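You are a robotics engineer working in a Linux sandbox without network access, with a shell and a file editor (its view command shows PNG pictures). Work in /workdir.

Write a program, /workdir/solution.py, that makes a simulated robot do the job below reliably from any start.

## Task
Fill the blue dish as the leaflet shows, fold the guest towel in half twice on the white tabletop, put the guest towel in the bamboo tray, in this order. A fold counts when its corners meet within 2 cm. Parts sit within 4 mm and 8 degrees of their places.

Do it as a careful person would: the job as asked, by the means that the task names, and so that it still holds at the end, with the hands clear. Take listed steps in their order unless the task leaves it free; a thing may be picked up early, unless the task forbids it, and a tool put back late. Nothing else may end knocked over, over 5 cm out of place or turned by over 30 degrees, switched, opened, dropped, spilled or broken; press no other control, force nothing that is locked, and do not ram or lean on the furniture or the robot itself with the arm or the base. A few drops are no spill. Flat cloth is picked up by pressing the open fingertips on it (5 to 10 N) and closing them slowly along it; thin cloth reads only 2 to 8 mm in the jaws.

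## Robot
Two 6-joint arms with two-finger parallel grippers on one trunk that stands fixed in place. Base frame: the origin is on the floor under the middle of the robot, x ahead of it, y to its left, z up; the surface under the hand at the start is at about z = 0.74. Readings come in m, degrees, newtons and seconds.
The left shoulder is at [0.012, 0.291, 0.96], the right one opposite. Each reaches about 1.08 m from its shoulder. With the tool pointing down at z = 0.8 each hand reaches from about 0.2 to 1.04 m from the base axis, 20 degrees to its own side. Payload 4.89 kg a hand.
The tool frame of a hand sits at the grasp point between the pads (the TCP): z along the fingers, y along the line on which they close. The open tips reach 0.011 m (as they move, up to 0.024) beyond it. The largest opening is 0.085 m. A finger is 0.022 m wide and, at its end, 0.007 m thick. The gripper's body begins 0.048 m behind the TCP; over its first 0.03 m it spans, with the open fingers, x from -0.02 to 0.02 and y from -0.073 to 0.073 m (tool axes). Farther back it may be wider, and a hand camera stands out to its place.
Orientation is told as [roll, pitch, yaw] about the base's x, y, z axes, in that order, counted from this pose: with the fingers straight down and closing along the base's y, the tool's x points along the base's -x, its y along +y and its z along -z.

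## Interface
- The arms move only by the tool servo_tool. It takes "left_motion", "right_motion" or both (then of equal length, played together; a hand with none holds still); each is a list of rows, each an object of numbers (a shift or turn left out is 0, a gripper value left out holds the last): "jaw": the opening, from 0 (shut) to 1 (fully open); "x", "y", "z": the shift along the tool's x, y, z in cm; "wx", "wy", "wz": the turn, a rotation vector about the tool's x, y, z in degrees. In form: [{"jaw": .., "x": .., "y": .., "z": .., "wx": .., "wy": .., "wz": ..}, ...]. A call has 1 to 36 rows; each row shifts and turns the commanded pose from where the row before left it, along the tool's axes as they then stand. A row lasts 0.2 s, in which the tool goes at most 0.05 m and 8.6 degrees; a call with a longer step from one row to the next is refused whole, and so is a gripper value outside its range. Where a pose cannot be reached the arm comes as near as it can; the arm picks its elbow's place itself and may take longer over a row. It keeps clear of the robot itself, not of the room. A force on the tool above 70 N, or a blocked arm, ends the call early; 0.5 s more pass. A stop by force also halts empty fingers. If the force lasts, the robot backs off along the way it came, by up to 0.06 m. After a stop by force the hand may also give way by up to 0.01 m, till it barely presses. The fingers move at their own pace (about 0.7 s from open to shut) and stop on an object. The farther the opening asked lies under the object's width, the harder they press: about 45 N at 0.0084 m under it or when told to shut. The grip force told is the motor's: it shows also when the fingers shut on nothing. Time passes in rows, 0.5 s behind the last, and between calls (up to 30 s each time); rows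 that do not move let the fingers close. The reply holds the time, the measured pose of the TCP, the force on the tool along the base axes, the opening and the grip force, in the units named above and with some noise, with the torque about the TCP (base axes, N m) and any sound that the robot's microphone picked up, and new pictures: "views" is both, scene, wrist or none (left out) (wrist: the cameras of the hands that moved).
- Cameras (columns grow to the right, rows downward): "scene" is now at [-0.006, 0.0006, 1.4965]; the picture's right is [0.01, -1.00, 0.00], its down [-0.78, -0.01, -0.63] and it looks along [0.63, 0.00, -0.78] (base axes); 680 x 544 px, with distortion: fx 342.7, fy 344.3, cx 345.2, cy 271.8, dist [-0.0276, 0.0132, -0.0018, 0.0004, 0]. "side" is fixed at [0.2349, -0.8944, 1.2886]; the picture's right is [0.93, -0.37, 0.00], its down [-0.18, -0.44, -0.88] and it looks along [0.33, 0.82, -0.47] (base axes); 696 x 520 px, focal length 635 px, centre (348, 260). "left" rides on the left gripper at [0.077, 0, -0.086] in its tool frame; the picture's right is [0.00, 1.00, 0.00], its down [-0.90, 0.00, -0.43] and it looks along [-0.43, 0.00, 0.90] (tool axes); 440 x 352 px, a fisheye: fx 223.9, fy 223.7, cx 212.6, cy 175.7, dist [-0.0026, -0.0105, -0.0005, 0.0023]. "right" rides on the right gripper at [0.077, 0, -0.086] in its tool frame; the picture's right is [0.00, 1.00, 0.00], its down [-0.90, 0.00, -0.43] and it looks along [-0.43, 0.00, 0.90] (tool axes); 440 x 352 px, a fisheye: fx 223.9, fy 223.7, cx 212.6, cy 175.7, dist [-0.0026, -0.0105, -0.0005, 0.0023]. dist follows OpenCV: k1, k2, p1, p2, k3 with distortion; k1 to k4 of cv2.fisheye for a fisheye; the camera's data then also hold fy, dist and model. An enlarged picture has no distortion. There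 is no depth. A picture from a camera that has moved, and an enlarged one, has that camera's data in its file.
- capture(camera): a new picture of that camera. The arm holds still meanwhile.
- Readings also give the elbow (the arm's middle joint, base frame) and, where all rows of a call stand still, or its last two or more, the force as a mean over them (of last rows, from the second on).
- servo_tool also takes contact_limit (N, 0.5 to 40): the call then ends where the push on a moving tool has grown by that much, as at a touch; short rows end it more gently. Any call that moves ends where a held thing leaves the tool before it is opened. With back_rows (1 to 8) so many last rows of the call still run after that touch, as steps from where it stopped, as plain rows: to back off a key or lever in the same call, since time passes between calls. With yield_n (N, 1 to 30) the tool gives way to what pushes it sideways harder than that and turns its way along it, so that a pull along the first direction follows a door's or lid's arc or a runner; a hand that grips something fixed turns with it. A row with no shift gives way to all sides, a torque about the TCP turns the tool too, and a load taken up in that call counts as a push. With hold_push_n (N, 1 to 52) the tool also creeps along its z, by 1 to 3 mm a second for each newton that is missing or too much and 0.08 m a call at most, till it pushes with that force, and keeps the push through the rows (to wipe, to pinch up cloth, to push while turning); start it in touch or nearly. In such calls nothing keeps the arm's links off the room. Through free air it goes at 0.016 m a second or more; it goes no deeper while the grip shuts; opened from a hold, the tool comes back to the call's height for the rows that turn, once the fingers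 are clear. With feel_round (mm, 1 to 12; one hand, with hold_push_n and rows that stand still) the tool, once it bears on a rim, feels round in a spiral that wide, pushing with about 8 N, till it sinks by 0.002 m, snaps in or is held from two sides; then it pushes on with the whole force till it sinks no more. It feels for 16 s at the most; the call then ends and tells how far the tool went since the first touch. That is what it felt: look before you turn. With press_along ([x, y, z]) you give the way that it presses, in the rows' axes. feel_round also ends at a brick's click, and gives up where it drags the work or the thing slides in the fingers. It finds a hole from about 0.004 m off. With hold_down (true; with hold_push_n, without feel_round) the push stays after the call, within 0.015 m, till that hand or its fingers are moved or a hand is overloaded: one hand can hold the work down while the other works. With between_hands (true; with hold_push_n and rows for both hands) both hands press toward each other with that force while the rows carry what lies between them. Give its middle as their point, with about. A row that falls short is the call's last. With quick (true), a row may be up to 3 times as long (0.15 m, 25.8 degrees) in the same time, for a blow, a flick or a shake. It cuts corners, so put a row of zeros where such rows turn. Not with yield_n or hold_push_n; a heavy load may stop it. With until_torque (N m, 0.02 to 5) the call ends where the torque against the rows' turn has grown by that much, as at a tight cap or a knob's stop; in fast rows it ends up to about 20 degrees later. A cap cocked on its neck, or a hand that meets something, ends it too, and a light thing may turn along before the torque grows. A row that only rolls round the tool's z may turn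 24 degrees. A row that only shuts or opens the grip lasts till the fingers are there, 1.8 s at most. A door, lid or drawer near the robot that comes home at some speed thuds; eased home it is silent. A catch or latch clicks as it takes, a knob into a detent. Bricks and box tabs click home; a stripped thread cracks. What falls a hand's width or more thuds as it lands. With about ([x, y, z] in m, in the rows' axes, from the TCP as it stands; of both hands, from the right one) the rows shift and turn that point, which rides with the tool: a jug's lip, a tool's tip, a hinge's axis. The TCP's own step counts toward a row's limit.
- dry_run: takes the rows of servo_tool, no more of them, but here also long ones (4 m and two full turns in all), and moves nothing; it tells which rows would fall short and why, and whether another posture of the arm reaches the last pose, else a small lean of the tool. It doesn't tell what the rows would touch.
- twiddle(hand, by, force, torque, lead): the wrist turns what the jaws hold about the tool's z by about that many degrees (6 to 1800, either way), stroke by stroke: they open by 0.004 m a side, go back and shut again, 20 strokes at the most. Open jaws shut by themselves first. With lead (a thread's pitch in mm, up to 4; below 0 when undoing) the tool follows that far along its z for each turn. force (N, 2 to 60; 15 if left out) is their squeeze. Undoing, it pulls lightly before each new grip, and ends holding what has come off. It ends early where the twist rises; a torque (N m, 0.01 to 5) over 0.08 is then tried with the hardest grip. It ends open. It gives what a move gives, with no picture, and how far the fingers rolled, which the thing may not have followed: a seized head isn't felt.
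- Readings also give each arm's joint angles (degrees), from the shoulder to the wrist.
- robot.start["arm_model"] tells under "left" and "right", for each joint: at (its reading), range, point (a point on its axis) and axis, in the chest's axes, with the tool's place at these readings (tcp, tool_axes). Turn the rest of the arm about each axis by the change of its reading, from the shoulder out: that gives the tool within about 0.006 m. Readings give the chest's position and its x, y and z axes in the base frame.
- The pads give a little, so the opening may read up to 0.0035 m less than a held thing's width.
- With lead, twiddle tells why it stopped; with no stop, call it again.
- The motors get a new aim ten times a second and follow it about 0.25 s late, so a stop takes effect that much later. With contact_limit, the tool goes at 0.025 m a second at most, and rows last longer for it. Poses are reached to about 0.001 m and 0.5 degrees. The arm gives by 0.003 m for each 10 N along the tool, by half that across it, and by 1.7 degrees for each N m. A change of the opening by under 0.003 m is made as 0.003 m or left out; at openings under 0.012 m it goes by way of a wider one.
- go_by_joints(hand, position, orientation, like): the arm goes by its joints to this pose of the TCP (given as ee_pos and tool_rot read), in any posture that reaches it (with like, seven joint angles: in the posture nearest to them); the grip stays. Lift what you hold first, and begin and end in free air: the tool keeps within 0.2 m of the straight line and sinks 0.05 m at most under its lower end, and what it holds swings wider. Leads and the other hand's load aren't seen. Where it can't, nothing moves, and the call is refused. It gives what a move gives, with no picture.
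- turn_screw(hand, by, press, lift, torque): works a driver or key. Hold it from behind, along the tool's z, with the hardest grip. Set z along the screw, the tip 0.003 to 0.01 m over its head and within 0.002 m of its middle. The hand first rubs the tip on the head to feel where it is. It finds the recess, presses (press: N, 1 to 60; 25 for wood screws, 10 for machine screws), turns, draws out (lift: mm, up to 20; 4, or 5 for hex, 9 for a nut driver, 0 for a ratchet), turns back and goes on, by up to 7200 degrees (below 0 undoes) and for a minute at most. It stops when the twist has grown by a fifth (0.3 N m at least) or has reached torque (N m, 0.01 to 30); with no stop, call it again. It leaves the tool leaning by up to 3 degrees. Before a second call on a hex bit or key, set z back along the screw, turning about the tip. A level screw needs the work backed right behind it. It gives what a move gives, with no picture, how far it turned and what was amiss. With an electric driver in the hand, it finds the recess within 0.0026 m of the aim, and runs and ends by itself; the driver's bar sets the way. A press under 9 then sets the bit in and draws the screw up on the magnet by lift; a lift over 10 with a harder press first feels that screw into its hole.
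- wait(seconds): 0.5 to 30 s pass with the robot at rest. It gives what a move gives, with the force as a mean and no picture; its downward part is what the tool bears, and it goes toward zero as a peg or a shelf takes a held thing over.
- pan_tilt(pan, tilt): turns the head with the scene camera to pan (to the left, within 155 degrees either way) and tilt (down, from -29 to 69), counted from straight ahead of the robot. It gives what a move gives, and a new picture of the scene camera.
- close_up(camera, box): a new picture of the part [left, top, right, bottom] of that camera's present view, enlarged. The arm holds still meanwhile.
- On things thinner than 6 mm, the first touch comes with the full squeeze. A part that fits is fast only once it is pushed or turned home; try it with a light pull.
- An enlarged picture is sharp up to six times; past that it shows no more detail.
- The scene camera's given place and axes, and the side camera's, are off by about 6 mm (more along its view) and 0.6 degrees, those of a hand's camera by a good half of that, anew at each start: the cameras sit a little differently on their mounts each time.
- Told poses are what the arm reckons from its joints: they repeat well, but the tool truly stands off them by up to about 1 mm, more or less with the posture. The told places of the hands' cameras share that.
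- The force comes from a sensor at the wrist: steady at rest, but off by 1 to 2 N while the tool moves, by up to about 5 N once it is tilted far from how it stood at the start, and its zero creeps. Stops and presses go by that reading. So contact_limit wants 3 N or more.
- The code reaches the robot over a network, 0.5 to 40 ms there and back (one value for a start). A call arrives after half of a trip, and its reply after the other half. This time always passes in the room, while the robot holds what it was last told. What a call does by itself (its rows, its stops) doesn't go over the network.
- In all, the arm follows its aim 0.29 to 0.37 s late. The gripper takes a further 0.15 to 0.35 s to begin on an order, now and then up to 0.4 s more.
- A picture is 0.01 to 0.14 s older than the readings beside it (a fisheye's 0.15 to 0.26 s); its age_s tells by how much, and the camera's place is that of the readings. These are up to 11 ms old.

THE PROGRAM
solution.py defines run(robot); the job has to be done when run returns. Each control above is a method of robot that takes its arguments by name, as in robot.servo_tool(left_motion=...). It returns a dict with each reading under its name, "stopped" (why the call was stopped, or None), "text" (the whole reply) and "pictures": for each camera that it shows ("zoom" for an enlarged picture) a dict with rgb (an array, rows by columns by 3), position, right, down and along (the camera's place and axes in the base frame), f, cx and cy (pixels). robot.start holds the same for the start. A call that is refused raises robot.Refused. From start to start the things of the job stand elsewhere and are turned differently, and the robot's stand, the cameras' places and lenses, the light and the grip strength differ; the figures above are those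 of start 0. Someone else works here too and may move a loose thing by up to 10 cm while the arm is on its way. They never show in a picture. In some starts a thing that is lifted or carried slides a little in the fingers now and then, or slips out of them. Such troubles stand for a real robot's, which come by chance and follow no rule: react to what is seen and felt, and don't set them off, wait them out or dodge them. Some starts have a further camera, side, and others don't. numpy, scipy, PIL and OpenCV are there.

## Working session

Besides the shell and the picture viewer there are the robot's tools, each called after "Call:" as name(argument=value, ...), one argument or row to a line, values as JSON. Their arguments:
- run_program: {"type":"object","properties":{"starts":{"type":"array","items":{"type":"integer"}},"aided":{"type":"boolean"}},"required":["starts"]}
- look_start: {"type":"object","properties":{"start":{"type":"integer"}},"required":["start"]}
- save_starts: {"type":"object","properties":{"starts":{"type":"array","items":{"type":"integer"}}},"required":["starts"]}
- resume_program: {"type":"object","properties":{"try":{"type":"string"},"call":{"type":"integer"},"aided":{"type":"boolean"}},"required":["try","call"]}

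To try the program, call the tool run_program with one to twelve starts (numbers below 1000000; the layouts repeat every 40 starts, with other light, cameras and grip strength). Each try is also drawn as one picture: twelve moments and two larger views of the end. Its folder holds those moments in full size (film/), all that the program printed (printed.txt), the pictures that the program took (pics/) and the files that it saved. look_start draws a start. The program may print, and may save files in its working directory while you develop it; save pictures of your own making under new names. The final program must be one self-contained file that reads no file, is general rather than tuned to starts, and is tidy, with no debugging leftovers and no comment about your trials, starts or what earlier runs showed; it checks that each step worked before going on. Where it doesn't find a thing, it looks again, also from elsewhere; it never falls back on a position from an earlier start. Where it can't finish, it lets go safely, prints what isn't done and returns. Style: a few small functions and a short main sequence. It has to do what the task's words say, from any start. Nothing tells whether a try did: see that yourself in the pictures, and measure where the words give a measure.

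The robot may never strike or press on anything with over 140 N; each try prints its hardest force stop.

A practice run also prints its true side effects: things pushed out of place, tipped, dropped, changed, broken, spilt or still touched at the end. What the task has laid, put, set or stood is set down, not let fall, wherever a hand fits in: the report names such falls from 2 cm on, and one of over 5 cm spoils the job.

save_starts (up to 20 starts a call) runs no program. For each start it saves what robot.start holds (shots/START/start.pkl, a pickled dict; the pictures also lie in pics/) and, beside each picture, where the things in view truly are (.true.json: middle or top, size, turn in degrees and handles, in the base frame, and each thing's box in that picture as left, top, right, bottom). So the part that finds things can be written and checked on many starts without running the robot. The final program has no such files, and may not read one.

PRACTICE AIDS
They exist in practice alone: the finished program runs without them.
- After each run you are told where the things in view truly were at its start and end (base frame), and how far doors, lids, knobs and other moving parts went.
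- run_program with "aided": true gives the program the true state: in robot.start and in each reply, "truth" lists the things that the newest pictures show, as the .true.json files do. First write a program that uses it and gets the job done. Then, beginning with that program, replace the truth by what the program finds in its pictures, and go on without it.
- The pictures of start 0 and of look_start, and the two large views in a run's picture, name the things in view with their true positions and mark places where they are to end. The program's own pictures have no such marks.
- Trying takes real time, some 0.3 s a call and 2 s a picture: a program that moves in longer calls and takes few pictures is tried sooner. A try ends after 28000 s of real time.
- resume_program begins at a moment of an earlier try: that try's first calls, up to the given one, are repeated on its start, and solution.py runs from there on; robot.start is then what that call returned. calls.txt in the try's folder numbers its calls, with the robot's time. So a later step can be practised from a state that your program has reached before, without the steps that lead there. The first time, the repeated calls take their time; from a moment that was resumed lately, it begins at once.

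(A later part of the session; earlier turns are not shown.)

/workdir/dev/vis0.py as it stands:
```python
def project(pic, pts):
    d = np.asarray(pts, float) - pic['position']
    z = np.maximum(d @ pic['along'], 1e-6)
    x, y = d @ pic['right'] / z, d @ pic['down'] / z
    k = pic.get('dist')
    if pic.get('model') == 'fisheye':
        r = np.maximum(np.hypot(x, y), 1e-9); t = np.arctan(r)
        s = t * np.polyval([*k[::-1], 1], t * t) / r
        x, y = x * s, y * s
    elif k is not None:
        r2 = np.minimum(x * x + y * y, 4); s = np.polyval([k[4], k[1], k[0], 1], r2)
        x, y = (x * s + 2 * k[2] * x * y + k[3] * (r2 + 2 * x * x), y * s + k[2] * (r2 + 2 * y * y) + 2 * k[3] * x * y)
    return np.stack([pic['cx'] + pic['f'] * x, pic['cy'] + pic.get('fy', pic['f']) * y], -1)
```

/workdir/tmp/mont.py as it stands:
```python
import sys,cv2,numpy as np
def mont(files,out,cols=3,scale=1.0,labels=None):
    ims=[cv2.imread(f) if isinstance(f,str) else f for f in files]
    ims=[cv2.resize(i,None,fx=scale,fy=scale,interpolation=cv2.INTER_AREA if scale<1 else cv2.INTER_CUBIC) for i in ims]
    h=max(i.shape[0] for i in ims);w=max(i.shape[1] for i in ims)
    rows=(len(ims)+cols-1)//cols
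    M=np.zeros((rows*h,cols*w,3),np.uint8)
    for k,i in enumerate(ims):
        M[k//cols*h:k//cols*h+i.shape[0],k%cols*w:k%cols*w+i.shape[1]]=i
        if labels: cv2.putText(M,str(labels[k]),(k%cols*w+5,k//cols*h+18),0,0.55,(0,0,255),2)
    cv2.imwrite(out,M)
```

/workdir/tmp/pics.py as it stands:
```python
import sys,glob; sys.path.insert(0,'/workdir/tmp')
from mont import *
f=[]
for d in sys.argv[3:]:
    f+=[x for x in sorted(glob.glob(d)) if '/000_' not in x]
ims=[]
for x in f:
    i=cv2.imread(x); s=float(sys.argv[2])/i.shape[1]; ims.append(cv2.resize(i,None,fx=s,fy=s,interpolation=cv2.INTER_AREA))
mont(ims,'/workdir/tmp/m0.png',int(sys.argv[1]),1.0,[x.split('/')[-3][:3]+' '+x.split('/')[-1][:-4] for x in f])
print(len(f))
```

Call:
run_program(
  starts=[1,4,5,7,12,13,17,18],
  aided=true,
)

```text
start 1: the program crashed; ended at 3 s after 4 calls; force stops 0; side effects: none; picture: runs/007_start1/film.png
truly, at the start (base frame, m): guest dish middle [0.625, -0.335, 0.748], turned -80.0 degrees; slatted drainer middle [0.762, -0.271, 0.748], turned -36.0 degrees; guest soap middle [0.811, -0.5, 0.751], turned 130.0 degrees; guest nailbrush middle [0.854, -0.27, 0.754], turned 165.0 degrees; guest towel middle [0.74, -0.001, 0.743], its own corners [[0.571, 0.198, 0.743], [0.625, -0.22, 0.743], [0.9, -0.196, 0.743], [0.847, 0.222, 0.743]], 100% lying open; white tabletop top [0.87, 0.0, 0.74], turned -90.0 degrees; bamboo tray top [0.73, 0.385, 0.745], turned -90.0 degrees; bamboo tray middle [0.73, 0.385, 0.751], turned -90.0 degrees
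truly, at the end (base frame, m): guest dish middle [0.625, -0.335, 0.748], turned -80.0 degrees; slatted drainer middle [0.762, -0.271, 0.748], turned -36.0 degrees; guest soap middle [0.811, -0.5, 0.751], turned 130.0 degrees; guest nailbrush middle [0.854, -0.27, 0.754], turned 165.0 degrees; guest towel middle [0.74, -0.001, 0.743], its own corners [[0.571, 0.198, 0.743], [0.625, -0.22, 0.743], [0.9, -0.196, 0.743], [0.847, 0.222, 0.743]], 100% lying open; white tabletop top [0.87, 0.0, 0.74], turned -90.0 degrees; bamboo tray top [0.73, 0.385, 0.745], turned -90.0 degrees
Traceback (most recent call last):
  File "solution.py", line 114, in run
    d=np.array(T['guest dish']['centre']); tr=np.array(T['bamboo tray']['centre'])
                                                       ~~~~~~~~~~~~~~~~^^^^^^^^^^
KeyError: 'centre'

start 4: the program crashed; ended at 4 s after 4 calls; force stops 0; side effects: none; picture: runs/007_start4/film.png
truly, at the start (base frame, m): guest dish middle [0.627, -0.428, 0.748], turned 171.0 degrees; slatted drainer middle [0.768, -0.341, 0.748], turned 93.0 degrees; guest soap middle [0.868, -0.37, 0.751], turned -74.0 degrees; guest nailbrush middle [0.72, -0.527, 0.754], turned 33.0 degrees; guest towel middle [0.715, -0.028, 0.743], its own corners [[0.554, 0.176, 0.743], [0.594, -0.243, 0.743], [0.87, -0.227, 0.743], [0.829, 0.191, 0.743]], 100% lying open; white tabletop top [0.87, -0.05, 0.74], turned -90.0 degrees; bamboo tray top [0.73, 0.335, 0.745], turned -90.0 degrees; bamboo tray middle [0.73, 0.335, 0.751], turned -90.0 degrees
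truly, at the end (base frame, m): guest dish middle [0.627, -0.428, 0.748], turned 171.0 degrees; slatted drainer middle [0.768, -0.341, 0.748], turned 93.0 degrees; guest soap middle [0.868, -0.37, 0.751], turned -74.0 degrees; guest nailbrush middle [0.72, -0.527, 0.754], turned 33.0 degrees; guest towel middle [0.715, -0.028, 0.743], its own corners [[0.554, 0.176, 0.743], [0.594, -0.243, 0.743], [0.87, -0.227, 0.743], [0.829, 0.191, 0.743]], 100% lying open; white tabletop top [0.87, -0.05, 0.74], turned -90.0 degrees; bamboo tray top [0.73, 0.335, 0.745], turned -90.0 degrees
Traceback (most recent call last):
  File "solution.py", line 114, in run
    d=np.array(T['guest dish']['centre']); tr=np.array(T['bamboo tray']['centre'])
                                                       ~~~~~~~~~~~~~~~~^^^^^^^^^^
KeyError: 'centre'

start 5: the program crashed; ended at 3 s after 4 calls; force stops 0; side effects: none; picture: runs/007_start5/film.png
truly, at the start (base frame, m): guest dish middle [0.687, -0.36, 0.748], turned 52.0 degrees; slatted drainer middle [0.771, -0.196, 0.748], turned -167.0 degrees; guest soap middle [0.945, -0.158, 0.751], turned 134.0 degrees; guest nailbrush middle [0.806, -0.352, 0.754], turned 5.0 degrees; guest towel middle [0.782, 0.11, 0.743], its own corners [[0.627, 0.319, 0.743], [0.655, -0.101, 0.743], [0.931, -0.094, 0.743], [0.903, 0.326, 0.743]], 100% lying open; white tabletop top [0.92, 0.1, 0.74], turned -90.0 degrees; bamboo tray top [0.78, 0.485, 0.745], turned -90.0 degrees; bamboo tray middle [0.78, 0.485, 0.751], turned -90.0 degrees
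truly, at the end (base frame, m): guest dish middle [0.687, -0.36, 0.748], turned 52.0 degrees; slatted drainer middle [0.771, -0.196, 0.748], turned -167.0 degrees; guest soap middle [0.945, -0.158, 0.751], turned 134.0 degrees; guest nailbrush middle [0.806, -0.352, 0.754], turned 5.0 degrees; guest towel middle [0.782, 0.11, 0.743], its own corners [[0.627, 0.319, 0.743], [0.655, -0.101, 0.743], [0.931, -0.094, 0.743], [0.903, 0.326, 0.743]], 100% lying open; white tabletop top [0.92, 0.1, 0.74], turned -90.0 degrees; bamboo tray top [0.78, 0.485, 0.745], turned -90.0 degrees
Traceback (most recent call last):
  File "solution.py", line 114, in run
    d=np.array(T['guest dish']['centre']); tr=np.array(T['bamboo tray']['centre'])
                                                       ~~~~~~~~~~~~~~~~^^^^^^^^^^
KeyError: 'centre'

start 7: the program crashed; ended at 4 s after 4 calls; force stops 0; side effects: none; picture: runs/007_start7/film.png
truly, at the start (base frame, m): guest dish middle [0.464, -0.47, 0.748], turned 60.0 degrees; slatted drainer middle [0.708, -0.415, 0.748], turned -84.0 degrees; guest soap middle [0.608, -0.32, 0.751], turned 71.0 degrees; guest nailbrush middle [0.586, -0.438, 0.754], turned 52.0 degrees; guest towel middle [0.606, -0.043, 0.743], its own corners [[0.422, 0.141, 0.743], [0.509, -0.27, 0.743], [0.781, -0.224, 0.743], [0.694, 0.188, 0.743]], 100% lying open; white tabletop top [0.72, -0.05, 0.74], turned -90.0 degrees; bamboo tray top [0.58, 0.335, 0.745], turned -90.0 degrees; bamboo tray middle [0.58, 0.335, 0.751], turned -90.0 degrees
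truly, at the end (base frame, m): guest dish middle [0.464, -0.47, 0.748], turned 60.0 degrees; slatted drainer middle [0.708, -0.415, 0.748], turned -84.0 degrees; guest soap middle [0.608, -0.32, 0.751], turned 71.0 degrees; guest nailbrush middle [0.586, -0.438, 0.754], turned 52.0 degrees; guest towel middle [0.606, -0.043, 0.743], its own corners [[0.422, 0.141, 0.743], [0.509, -0.27, 0.743], [0.781, -0.224, 0.743], [0.694, 0.188, 0.743]], 100% lying open; white tabletop top [0.72, -0.05, 0.74], turned -90.0 degrees; bamboo tray top [0.58, 0.335, 0.745], turned -90.0 degrees
Traceback (most recent call last):
  File "solution.py", line 114, in run
    d=np.array(T['guest dish']['centre']); tr=np.array(T['bamboo tray']['centre'])
                                                       ~~~~~~~~~~~~~~~~^^^^^^^^^^
KeyError: 'centre'

start 12: the program crashed; ended at 4 s after 4 calls; force stops 0; side effects: none; picture: runs/007_start12/film.png
truly, at the start (base frame, m): guest dish middle [0.701, -0.345, 0.748], turned -17.0 degrees; slatted drainer middle [0.502, -0.425, 0.748], turned 14.0 degrees; guest soap middle [0.663, -0.508, 0.751], turned -158.0 degrees; guest nailbrush middle [0.517, -0.338, 0.754], turned -36.0 degrees; guest towel middle [0.616, -0.02, 0.743], its own corners [[0.443, 0.174, 0.743], [0.506, -0.242, 0.743], [0.781, -0.21, 0.743], [0.717, 0.205, 0.743]], 100% lying open; white tabletop top [0.77, 0.0, 0.74], turned -90.0 degrees; bamboo tray top [0.63, 0.385, 0.745], turned -90.0 degrees
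truly, at the end (base frame, m): guest dish middle [0.701, -0.345, 0.748], turned -17.0 degrees; slatted drainer middle [0.502, -0.425, 0.748], turned 14.0 degrees; guest soap middle [0.663, -0.508, 0.751], turned -158.0 degrees; guest nailbrush middle [0.517, -0.338, 0.754], turned -36.0 degrees; guest towel middle [0.616, -0.02, 0.743], its own corners [[0.443, 0.174, 0.743], [0.506, -0.242, 0.743], [0.781, -0.21, 0.743], [0.717, 0.205, 0.743]], 100% lying open; white tabletop top [0.77, 0.0, 0.74], turned -90.0 degrees; bamboo tray top [0.63, 0.385, 0.745], turned -90.0 degrees
Traceback (most recent call last):
  File "solution.py", line 114, in run
    d=np.array(T['guest dish']['centre']); tr=np.array(T['bamboo tray']['centre'])
                                                       ~~~~~~~~~~~~~~~~^^^^^^^^^^
KeyError: 'centre'

start 13: the program crashed; ended at 3 s after 4 calls; force stops 0; side effects: none; picture: runs/007_start13/film.png
truly, at the start (base frame, m): guest dish middle [0.636, -0.3, 0.748], turned -95.0 degrees; slatted drainer middle [0.735, -0.171, 0.748], turned 65.0 degrees; guest soap middle [0.88, -0.298, 0.751], turned -53.0 degrees; guest nailbrush middle [0.743, -0.269, 0.754], turned 45.0 degrees; guest towel middle [0.739, 0.126, 0.743], its own corners [[0.567, 0.322, 0.743], [0.628, -0.095, 0.743], [0.903, -0.066, 0.743], [0.841, 0.351, 0.743]], 100% lying open; white tabletop top [0.87, 0.1, 0.74], turned -90.0 degrees; bamboo tray top [0.73, 0.485, 0.745], turned -90.0 degrees
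truly, at the end (base frame, m): guest dish middle [0.636, -0.3, 0.748], turned -95.0 degrees; slatted drainer middle [0.735, -0.171, 0.748], turned 65.0 degrees; guest soap middle [0.88, -0.298, 0.751], turned -53.0 degrees; guest nailbrush middle [0.743, -0.269, 0.754], turned 45.0 degrees; guest towel middle [0.739, 0.126, 0.743], its own corners [[0.567, 0.322, 0.743], [0.628, -0.095, 0.743], [0.903, -0.066, 0.743], [0.841, 0.351, 0.743]], 100% lying open; white tabletop top [0.87, 0.1, 0.74], turned -90.0 degrees; bamboo tray top [0.73, 0.485, 0.745], turned -90.0 degrees
Traceback (most recent call last):
  File "solution.py", line 114, in run
    d=np.array(T['guest dish']['centre']); tr=np.array(T['bamboo tray']['centre'])
                                                       ~~~~~~~~~~~~~~~~^^^^^^^^^^
KeyError: 'centre'

start 17: the program crashed; ended at 4 s after 4 calls; force stops 0; side effects: none; picture: runs/007_start17/film.png
truly, at the start (base frame, m): guest dish middle [0.599, -0.381, 0.748], turned -113.0 degrees; slatted drainer middle [0.72, -0.582, 0.748], turned -141.0 degrees; guest soap middle [0.803, -0.395, 0.751], turned -117.0 degrees; guest nailbrush middle [0.695, -0.358, 0.754], turned -7.0 degrees; guest towel middle [0.7, -0.026, 0.743], its own corners [[0.525, 0.167, 0.743], [0.592, -0.248, 0.743], [0.867, -0.215, 0.743], [0.799, 0.2, 0.743]], 100% lying open; white tabletop top [0.82, -0.05, 0.74], turned -90.0 degrees; bamboo tray top [0.68, 0.335, 0.745], turned -90.0 degrees
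truly, at the end (base frame, m): guest dish middle [0.599, -0.381, 0.748], turned -113.0 degrees; slatted drainer middle [0.72, -0.582, 0.748], turned -141.0 degrees; guest soap middle [0.803, -0.395, 0.751], turned -117.0 degrees; guest nailbrush middle [0.695, -0.358, 0.754], turned -7.0 degrees; guest towel middle [0.7, -0.026, 0.743], its own corners [[0.525, 0.167, 0.743], [0.592, -0.248, 0.743], [0.867, -0.215, 0.743], [0.799, 0.2, 0.743]], 100% lying open; white tabletop top [0.82, -0.05, 0.74], turned -90.0 degrees; bamboo tray top [0.68, 0.335, 0.745], turned -90.0 degrees
Traceback (most recent call last):
  File "solution.py", line 114, in run
    d=np.array(T['guest dish']['centre']); tr=np.array(T['bamboo tray']['centre'])
                                                       ~~~~~~~~~~~~~~~~^^^^^^^^^^
KeyError: 'centre'

start 18: the program crashed; ended at 3 s after 4 calls; force stops 0; side effects: none; picture: runs/007_start18/film.png
truly, at the start (base frame, m): guest dish middle [0.7, -0.393, 0.748], turned 67.0 degrees; slatted drainer middle [0.909, -0.248, 0.748], turned -4.0 degrees; guest soap middle [0.807, -0.438, 0.751], turned -107.0 degrees; guest nailbrush middle [0.807, -0.344, 0.754], turned -66.0 degrees; guest towel middle [0.739, -0.001, 0.743], its own corners [[0.572, 0.198, 0.743], [0.625, -0.22, 0.743], [0.9, -0.196, 0.743], [0.847, 0.222, 0.743]], 100% lying open; white tabletop top [0.87, 0.0, 0.74], turned -90.0 degrees; bamboo tray top [0.73, 0.385, 0.745], turned -90.0 degrees; bamboo tray middle [0.73, 0.385, 0.751], turned -90.0 degrees
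truly, at the end (base frame, m): guest dish middle [0.7, -0.393, 0.748], turned 67.0 degrees; slatted drainer middle [0.909, -0.248, 0.748], turned -4.0 degrees; guest soap middle [0.807, -0.438, 0.751], turned -107.0 degrees; guest nailbrush middle [0.807, -0.344, 0.754], turned -66.0 degrees; guest towel middle [0.739, -0.001, 0.743], its own corners [[0.572, 0.198, 0.743], [0.625, -0.22, 0.743], [0.9, -0.196, 0.743], [0.847, 0.222, 0.743]], 100% lying open; white tabletop top [0.87, 0.0, 0.74], turned -90.0 degrees; bamboo tray top [0.73, 0.385, 0.745], turned -90.0 degrees
Traceback (most recent call last):
  File "solution.py", line 114, in run
    d=np.array(T['guest dish']['centre']); tr=np.array(T['bamboo tray']['centre'])
                                                       ~~~~~~~~~~~~~~~~^^^^^^^^^^
KeyError: 'centre'
```

```bash
cd /workdir; ls runs/007_start1; python3 tmp/pics.py 6 330 'runs/007_start5/pics/*.png' 'runs/007_start13/pics/*.png'
```

```text
calls.txt
film
film.png
pics
printed.txt
solution.py
6
```

View /workdir/tmp/m0.png

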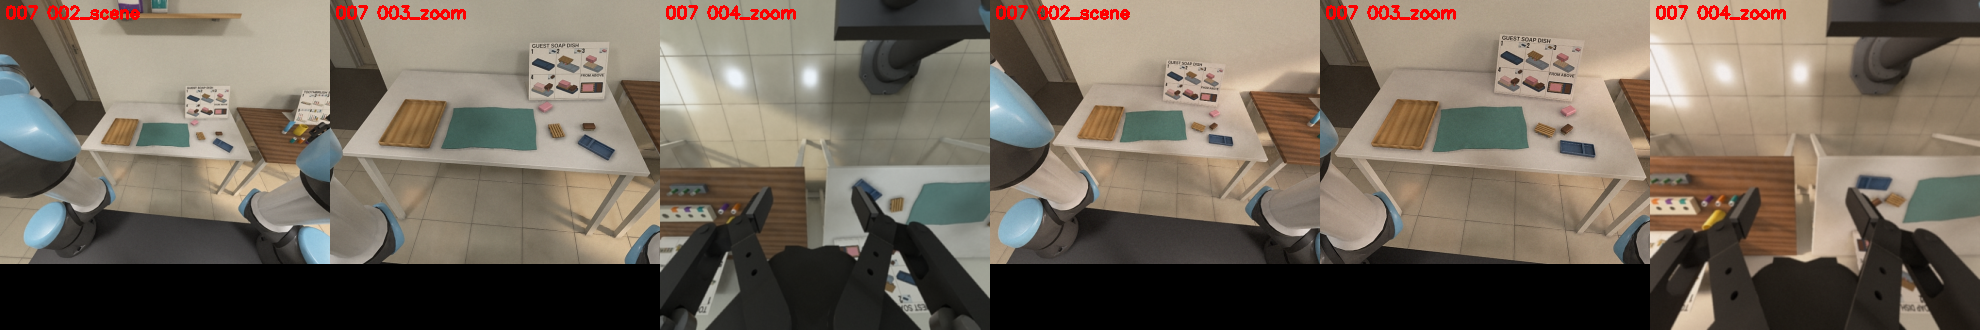

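```bash
cd /workdir; sed -i "s/tr=np.array(T\['bamboo tray'\]\['centre'\])/tr=np.array(T['bamboo tray'].get('centre',T['bamboo tray'].get('top')))/" dev/e5.py; cat dev/lib0.py dev/vis0.py dev/e5.py > solution.py
```

```text
(no output)
```

Call:
run_program(
  starts=[4,5,7,12,13,17],
  aided=true,
)

```text
start 4: the program ran to its end; ended at 23 s after 19 calls; force stops 0; side effects: none; picture: runs/008_start4/film.png
truly, at the start (base frame, m): guest dish middle [0.627, -0.428, 0.748], turned 171.0 degrees; slatted drainer middle [0.768, -0.341, 0.748], turned 93.0 degrees; guest soap middle [0.868, -0.37, 0.751], turned -74.0 degrees; guest nailbrush middle [0.72, -0.527, 0.754], turned 33.0 degrees; guest towel middle [0.715, -0.028, 0.743], its own corners [[0.554, 0.176, 0.743], [0.594, -0.243, 0.743], [0.87, -0.227, 0.743], [0.829, 0.191, 0.743]], 100% lying open; white tabletop top [0.87, -0.05, 0.74], turned -90.0 degrees; bamboo tray top [0.73, 0.335, 0.745], turned -90.0 degrees; bamboo tray middle [0.73, 0.335, 0.751], turned -90.0 degrees
truly, at the end (base frame, m): guest dish middle [0.627, -0.428, 0.748], turned 171.0 degrees; slatted drainer middle [0.768, -0.341, 0.748], turned 93.0 degrees; guest soap middle [0.868, -0.37, 0.751], turned -74.0 degrees; guest nailbrush middle [0.72, -0.527, 0.754], turned 33.0 degrees; guest towel middle [0.715, -0.028, 0.743], its own corners [[0.554, 0.176, 0.743], [0.594, -0.243, 0.743], [0.87, -0.227, 0.743], [0.829, 0.191, 0.743]], 100% lying open; white tabletop top [0.87, -0.05, 0.74], turned -90.0 degrees; bamboo tray top [0.73, 0.335, 0.745], turned -90.0 degrees; bamboo tray middle [0.73, 0.335, 0.751], turned -90.0 degrees; leaflet middle [1.093, -0.379, 0.873], turned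 -87.0 degrees

start 5: the program ran to its end; ended at 19 s after 19 calls; force stops 0; side effects: none; picture: runs/008_start5/film.png
truly, at the start (base frame, m): guest dish middle [0.687, -0.36, 0.748], turned 52.0 degrees; slatted drainer middle [0.771, -0.196, 0.748], turned -167.0 degrees; guest soap middle [0.945, -0.158, 0.751], turned 134.0 degrees; guest nailbrush middle [0.806, -0.352, 0.754], turned 5.0 degrees; guest towel middle [0.782, 0.11, 0.743], its own corners [[0.627, 0.319, 0.743], [0.655, -0.101, 0.743], [0.931, -0.094, 0.743], [0.903, 0.326, 0.743]], 100% lying open; white tabletop top [0.92, 0.1, 0.74], turned -90.0 degrees; bamboo tray top [0.78, 0.485, 0.745], turned -90.0 degrees; bamboo tray middle [0.78, 0.485, 0.751], turned -90.0 degrees
truly, at the end (base frame, m): guest dish middle [0.687, -0.36, 0.748], turned 52.0 degrees; slatted drainer middle [0.771, -0.196, 0.748], turned -167.0 degrees; guest soap middle [0.945, -0.158, 0.751], turned 134.0 degrees; guest nailbrush middle [0.806, -0.352, 0.754], turned 5.0 degrees; guest towel middle [0.782, 0.11, 0.743], its own corners [[0.627, 0.319, 0.743], [0.655, -0.101, 0.743], [0.931, -0.094, 0.743], [0.903, 0.326, 0.743]], 100% lying open; white tabletop top [0.92, 0.1, 0.74], turned -90.0 degrees; bamboo tray top [0.78, 0.485, 0.745], turned -90.0 degrees; bamboo tray middle [0.78, 0.485, 0.751], turned -90.0 degrees; leaflet middle [1.123, -0.269, 0.873], turned -84.0 degrees

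start 7: the program ran to its end; ended at 24 s after 19 calls; force stops 0; side effects: none; picture: runs/008_start7/film.png
truly, at the start (base frame, m): guest dish middle [0.464, -0.47, 0.748], turned 60.0 degrees; slatted drainer middle [0.708, -0.415, 0.748], turned -84.0 degrees; guest soap middle [0.608, -0.32, 0.751], turned 71.0 degrees; guest nailbrush middle [0.586, -0.438, 0.754], turned 52.0 degrees; guest towel middle [0.606, -0.043, 0.743], its own corners [[0.422, 0.141, 0.743], [0.509, -0.27, 0.743], [0.781, -0.224, 0.743], [0.694, 0.188, 0.743]], 100% lying open; white tabletop top [0.72, -0.05, 0.74], turned -90.0 degrees; bamboo tray top [0.58, 0.335, 0.745], turned -90.0 degrees; bamboo tray middle [0.58, 0.335, 0.751], turned -90.0 degrees
truly, at the end (base frame, m): guest dish middle [0.464, -0.47, 0.748], turned 60.0 degrees; slatted drainer middle [0.708, -0.415, 0.748], turned -84.0 degrees; guest soap middle [0.608, -0.32, 0.751], turned 71.0 degrees; guest nailbrush middle [0.586, -0.438, 0.754], turned 52.0 degrees; guest towel middle [0.606, -0.043, 0.743], its own corners [[0.422, 0.141, 0.743], [0.509, -0.27, 0.743], [0.781, -0.224, 0.743], [0.694, 0.188, 0.743]], 100% lying open; white tabletop top [0.72, -0.05, 0.74], turned -90.0 degrees; bamboo tray top [0.58, 0.335, 0.745], turned -90.0 degrees; bamboo tray middle [0.58, 0.335, 0.751], turned -90.0 degrees; leaflet middle [0.939, -0.375, 0.873], turned -91.0 degrees

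start 12: the program ran to its end; ended at 19 s after 19 calls; force stops 0; side effects: none; picture: runs/008_start12/film.png
truly, at the start (base frame, m): guest dish middle [0.701, -0.345, 0.748], turned -17.0 degrees; slatted drainer middle [0.502, -0.425, 0.748], turned 14.0 degrees; guest soap middle [0.663, -0.508, 0.751], turned -158.0 degrees; guest nailbrush middle [0.517, -0.338, 0.754], turned -36.0 degrees; guest towel middle [0.616, -0.02, 0.743], its own corners [[0.443, 0.174, 0.743], [0.506, -0.242, 0.743], [0.781, -0.21, 0.743], [0.717, 0.205, 0.743]], 100% lying open; white tabletop top [0.77, 0.0, 0.74], turned -90.0 degrees; bamboo tray top [0.63, 0.385, 0.745], turned -90.0 degrees
truly, at the end (base frame, m): guest dish middle [0.701, -0.345, 0.748], turned -17.0 degrees; slatted drainer middle [0.502, -0.425, 0.748], turned 14.0 degrees; guest soap middle [0.663, -0.508, 0.751], turned -158.0 degrees; guest nailbrush middle [0.517, -0.338, 0.754], turned -36.0 degrees; guest towel middle [0.616, -0.02, 0.743], its own corners [[0.443, 0.174, 0.743], [0.506, -0.242, 0.743], [0.781, -0.21, 0.743], [0.717, 0.205, 0.743]], 100% lying open; white tabletop top [0.77, 0.0, 0.74], turned -90.0 degrees; bamboo tray top [0.63, 0.385, 0.745], turned -90.0 degrees; bamboo tray middle [0.63, 0.385, 0.751], turned -90.0 degrees

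start 13: the program ran to its end; ended at 21 s after 19 calls; force stops 0; side effects: none; picture: runs/008_start13/film.png
truly, at the start (base frame, m): guest dish middle [0.636, -0.3, 0.748], turned -95.0 degrees; slatted drainer middle [0.735, -0.171, 0.748], turned 65.0 degrees; guest soap middle [0.88, -0.298, 0.751], turned -53.0 degrees; guest nailbrush middle [0.743, -0.269, 0.754], turned 45.0 degrees; guest towel middle [0.739, 0.126, 0.743], its own corners [[0.567, 0.322, 0.743], [0.628, -0.095, 0.743], [0.903, -0.066, 0.743], [0.841, 0.351, 0.743]], 100% lying open; white tabletop top [0.87, 0.1, 0.74], turned -90.0 degrees; bamboo tray top [0.73, 0.485, 0.745], turned -90.0 degrees
truly, at the end (base frame, m): guest dish middle [0.636, -0.3, 0.748], turned -95.0 degrees; slatted drainer middle [0.735, -0.171, 0.748], turned 65.0 degrees; guest soap middle [0.88, -0.298, 0.751], turned -53.0 degrees; guest nailbrush middle [0.743, -0.269, 0.754], turned 45.0 degrees; guest towel middle [0.739, 0.126, 0.743], its own corners [[0.567, 0.322, 0.743], [0.628, -0.095, 0.743], [0.903, -0.066, 0.743], [0.841, 0.351, 0.743]], 100% lying open; white tabletop top [0.87, 0.1, 0.74], turned -90.0 degrees; bamboo tray top [0.73, 0.485, 0.745], turned -90.0 degrees; bamboo tray middle [0.73, 0.485, 0.751], turned -90.0 degrees; leaflet middle [1.083, -0.131, 0.873], turned -96.0 degrees

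start 17: the program ran to its end; ended at 20 s after 19 calls; force stops 0; side effects: none; picture: runs/008_start17/film.png
truly, at the start (base frame, m): guest dish middle [0.599, -0.381, 0.748], turned -113.0 degrees; slatted drainer middle [0.72, -0.582, 0.748], turned -141.0 degrees; guest soap middle [0.803, -0.395, 0.751], turned -117.0 degrees; guest nailbrush middle [0.695, -0.358, 0.754], turned -7.0 degrees; guest towel middle [0.7, -0.026, 0.743], its own corners [[0.525, 0.167, 0.743], [0.592, -0.248, 0.743], [0.867, -0.215, 0.743], [0.799, 0.2, 0.743]], 100% lying open; white tabletop top [0.82, -0.05, 0.74], turned -90.0 degrees; bamboo tray top [0.68, 0.335, 0.745], turned -90.0 degrees
truly, at the end (base frame, m): guest dish middle [0.599, -0.381, 0.748], turned -113.0 degrees; slatted drainer middle [0.72, -0.582, 0.748], turned -141.0 degrees; guest soap middle [0.803, -0.395, 0.751], turned -117.0 degrees; guest nailbrush middle [0.695, -0.358, 0.754], turned -7.0 degrees; guest towel middle [0.7, -0.026, 0.743], its own corners [[0.525, 0.167, 0.743], [0.592, -0.248, 0.743], [0.867, -0.215, 0.743], [0.799, 0.2, 0.743]], 100% lying open; white tabletop top [0.82, -0.05, 0.74], turned -90.0 degrees; bamboo tray top [0.68, 0.335, 0.745], turned -90.0 degrees; bamboo tray middle [0.68, 0.335, 0.751], turned -90.0 degrees; leaflet middle [0.994, -0.437, 0.873], turned -96.0 degrees
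```

```bash
cd /workdir; ls runs/008_start5; python3 tmp/pics.py 6 300 'runs/008_start5/pics/*zoom.png' 'runs/008_start13/pics/*zoom.png'
```

```text
calls.txt
data.pkl
film
film.png
pics
printed.txt
solution.py
22
```

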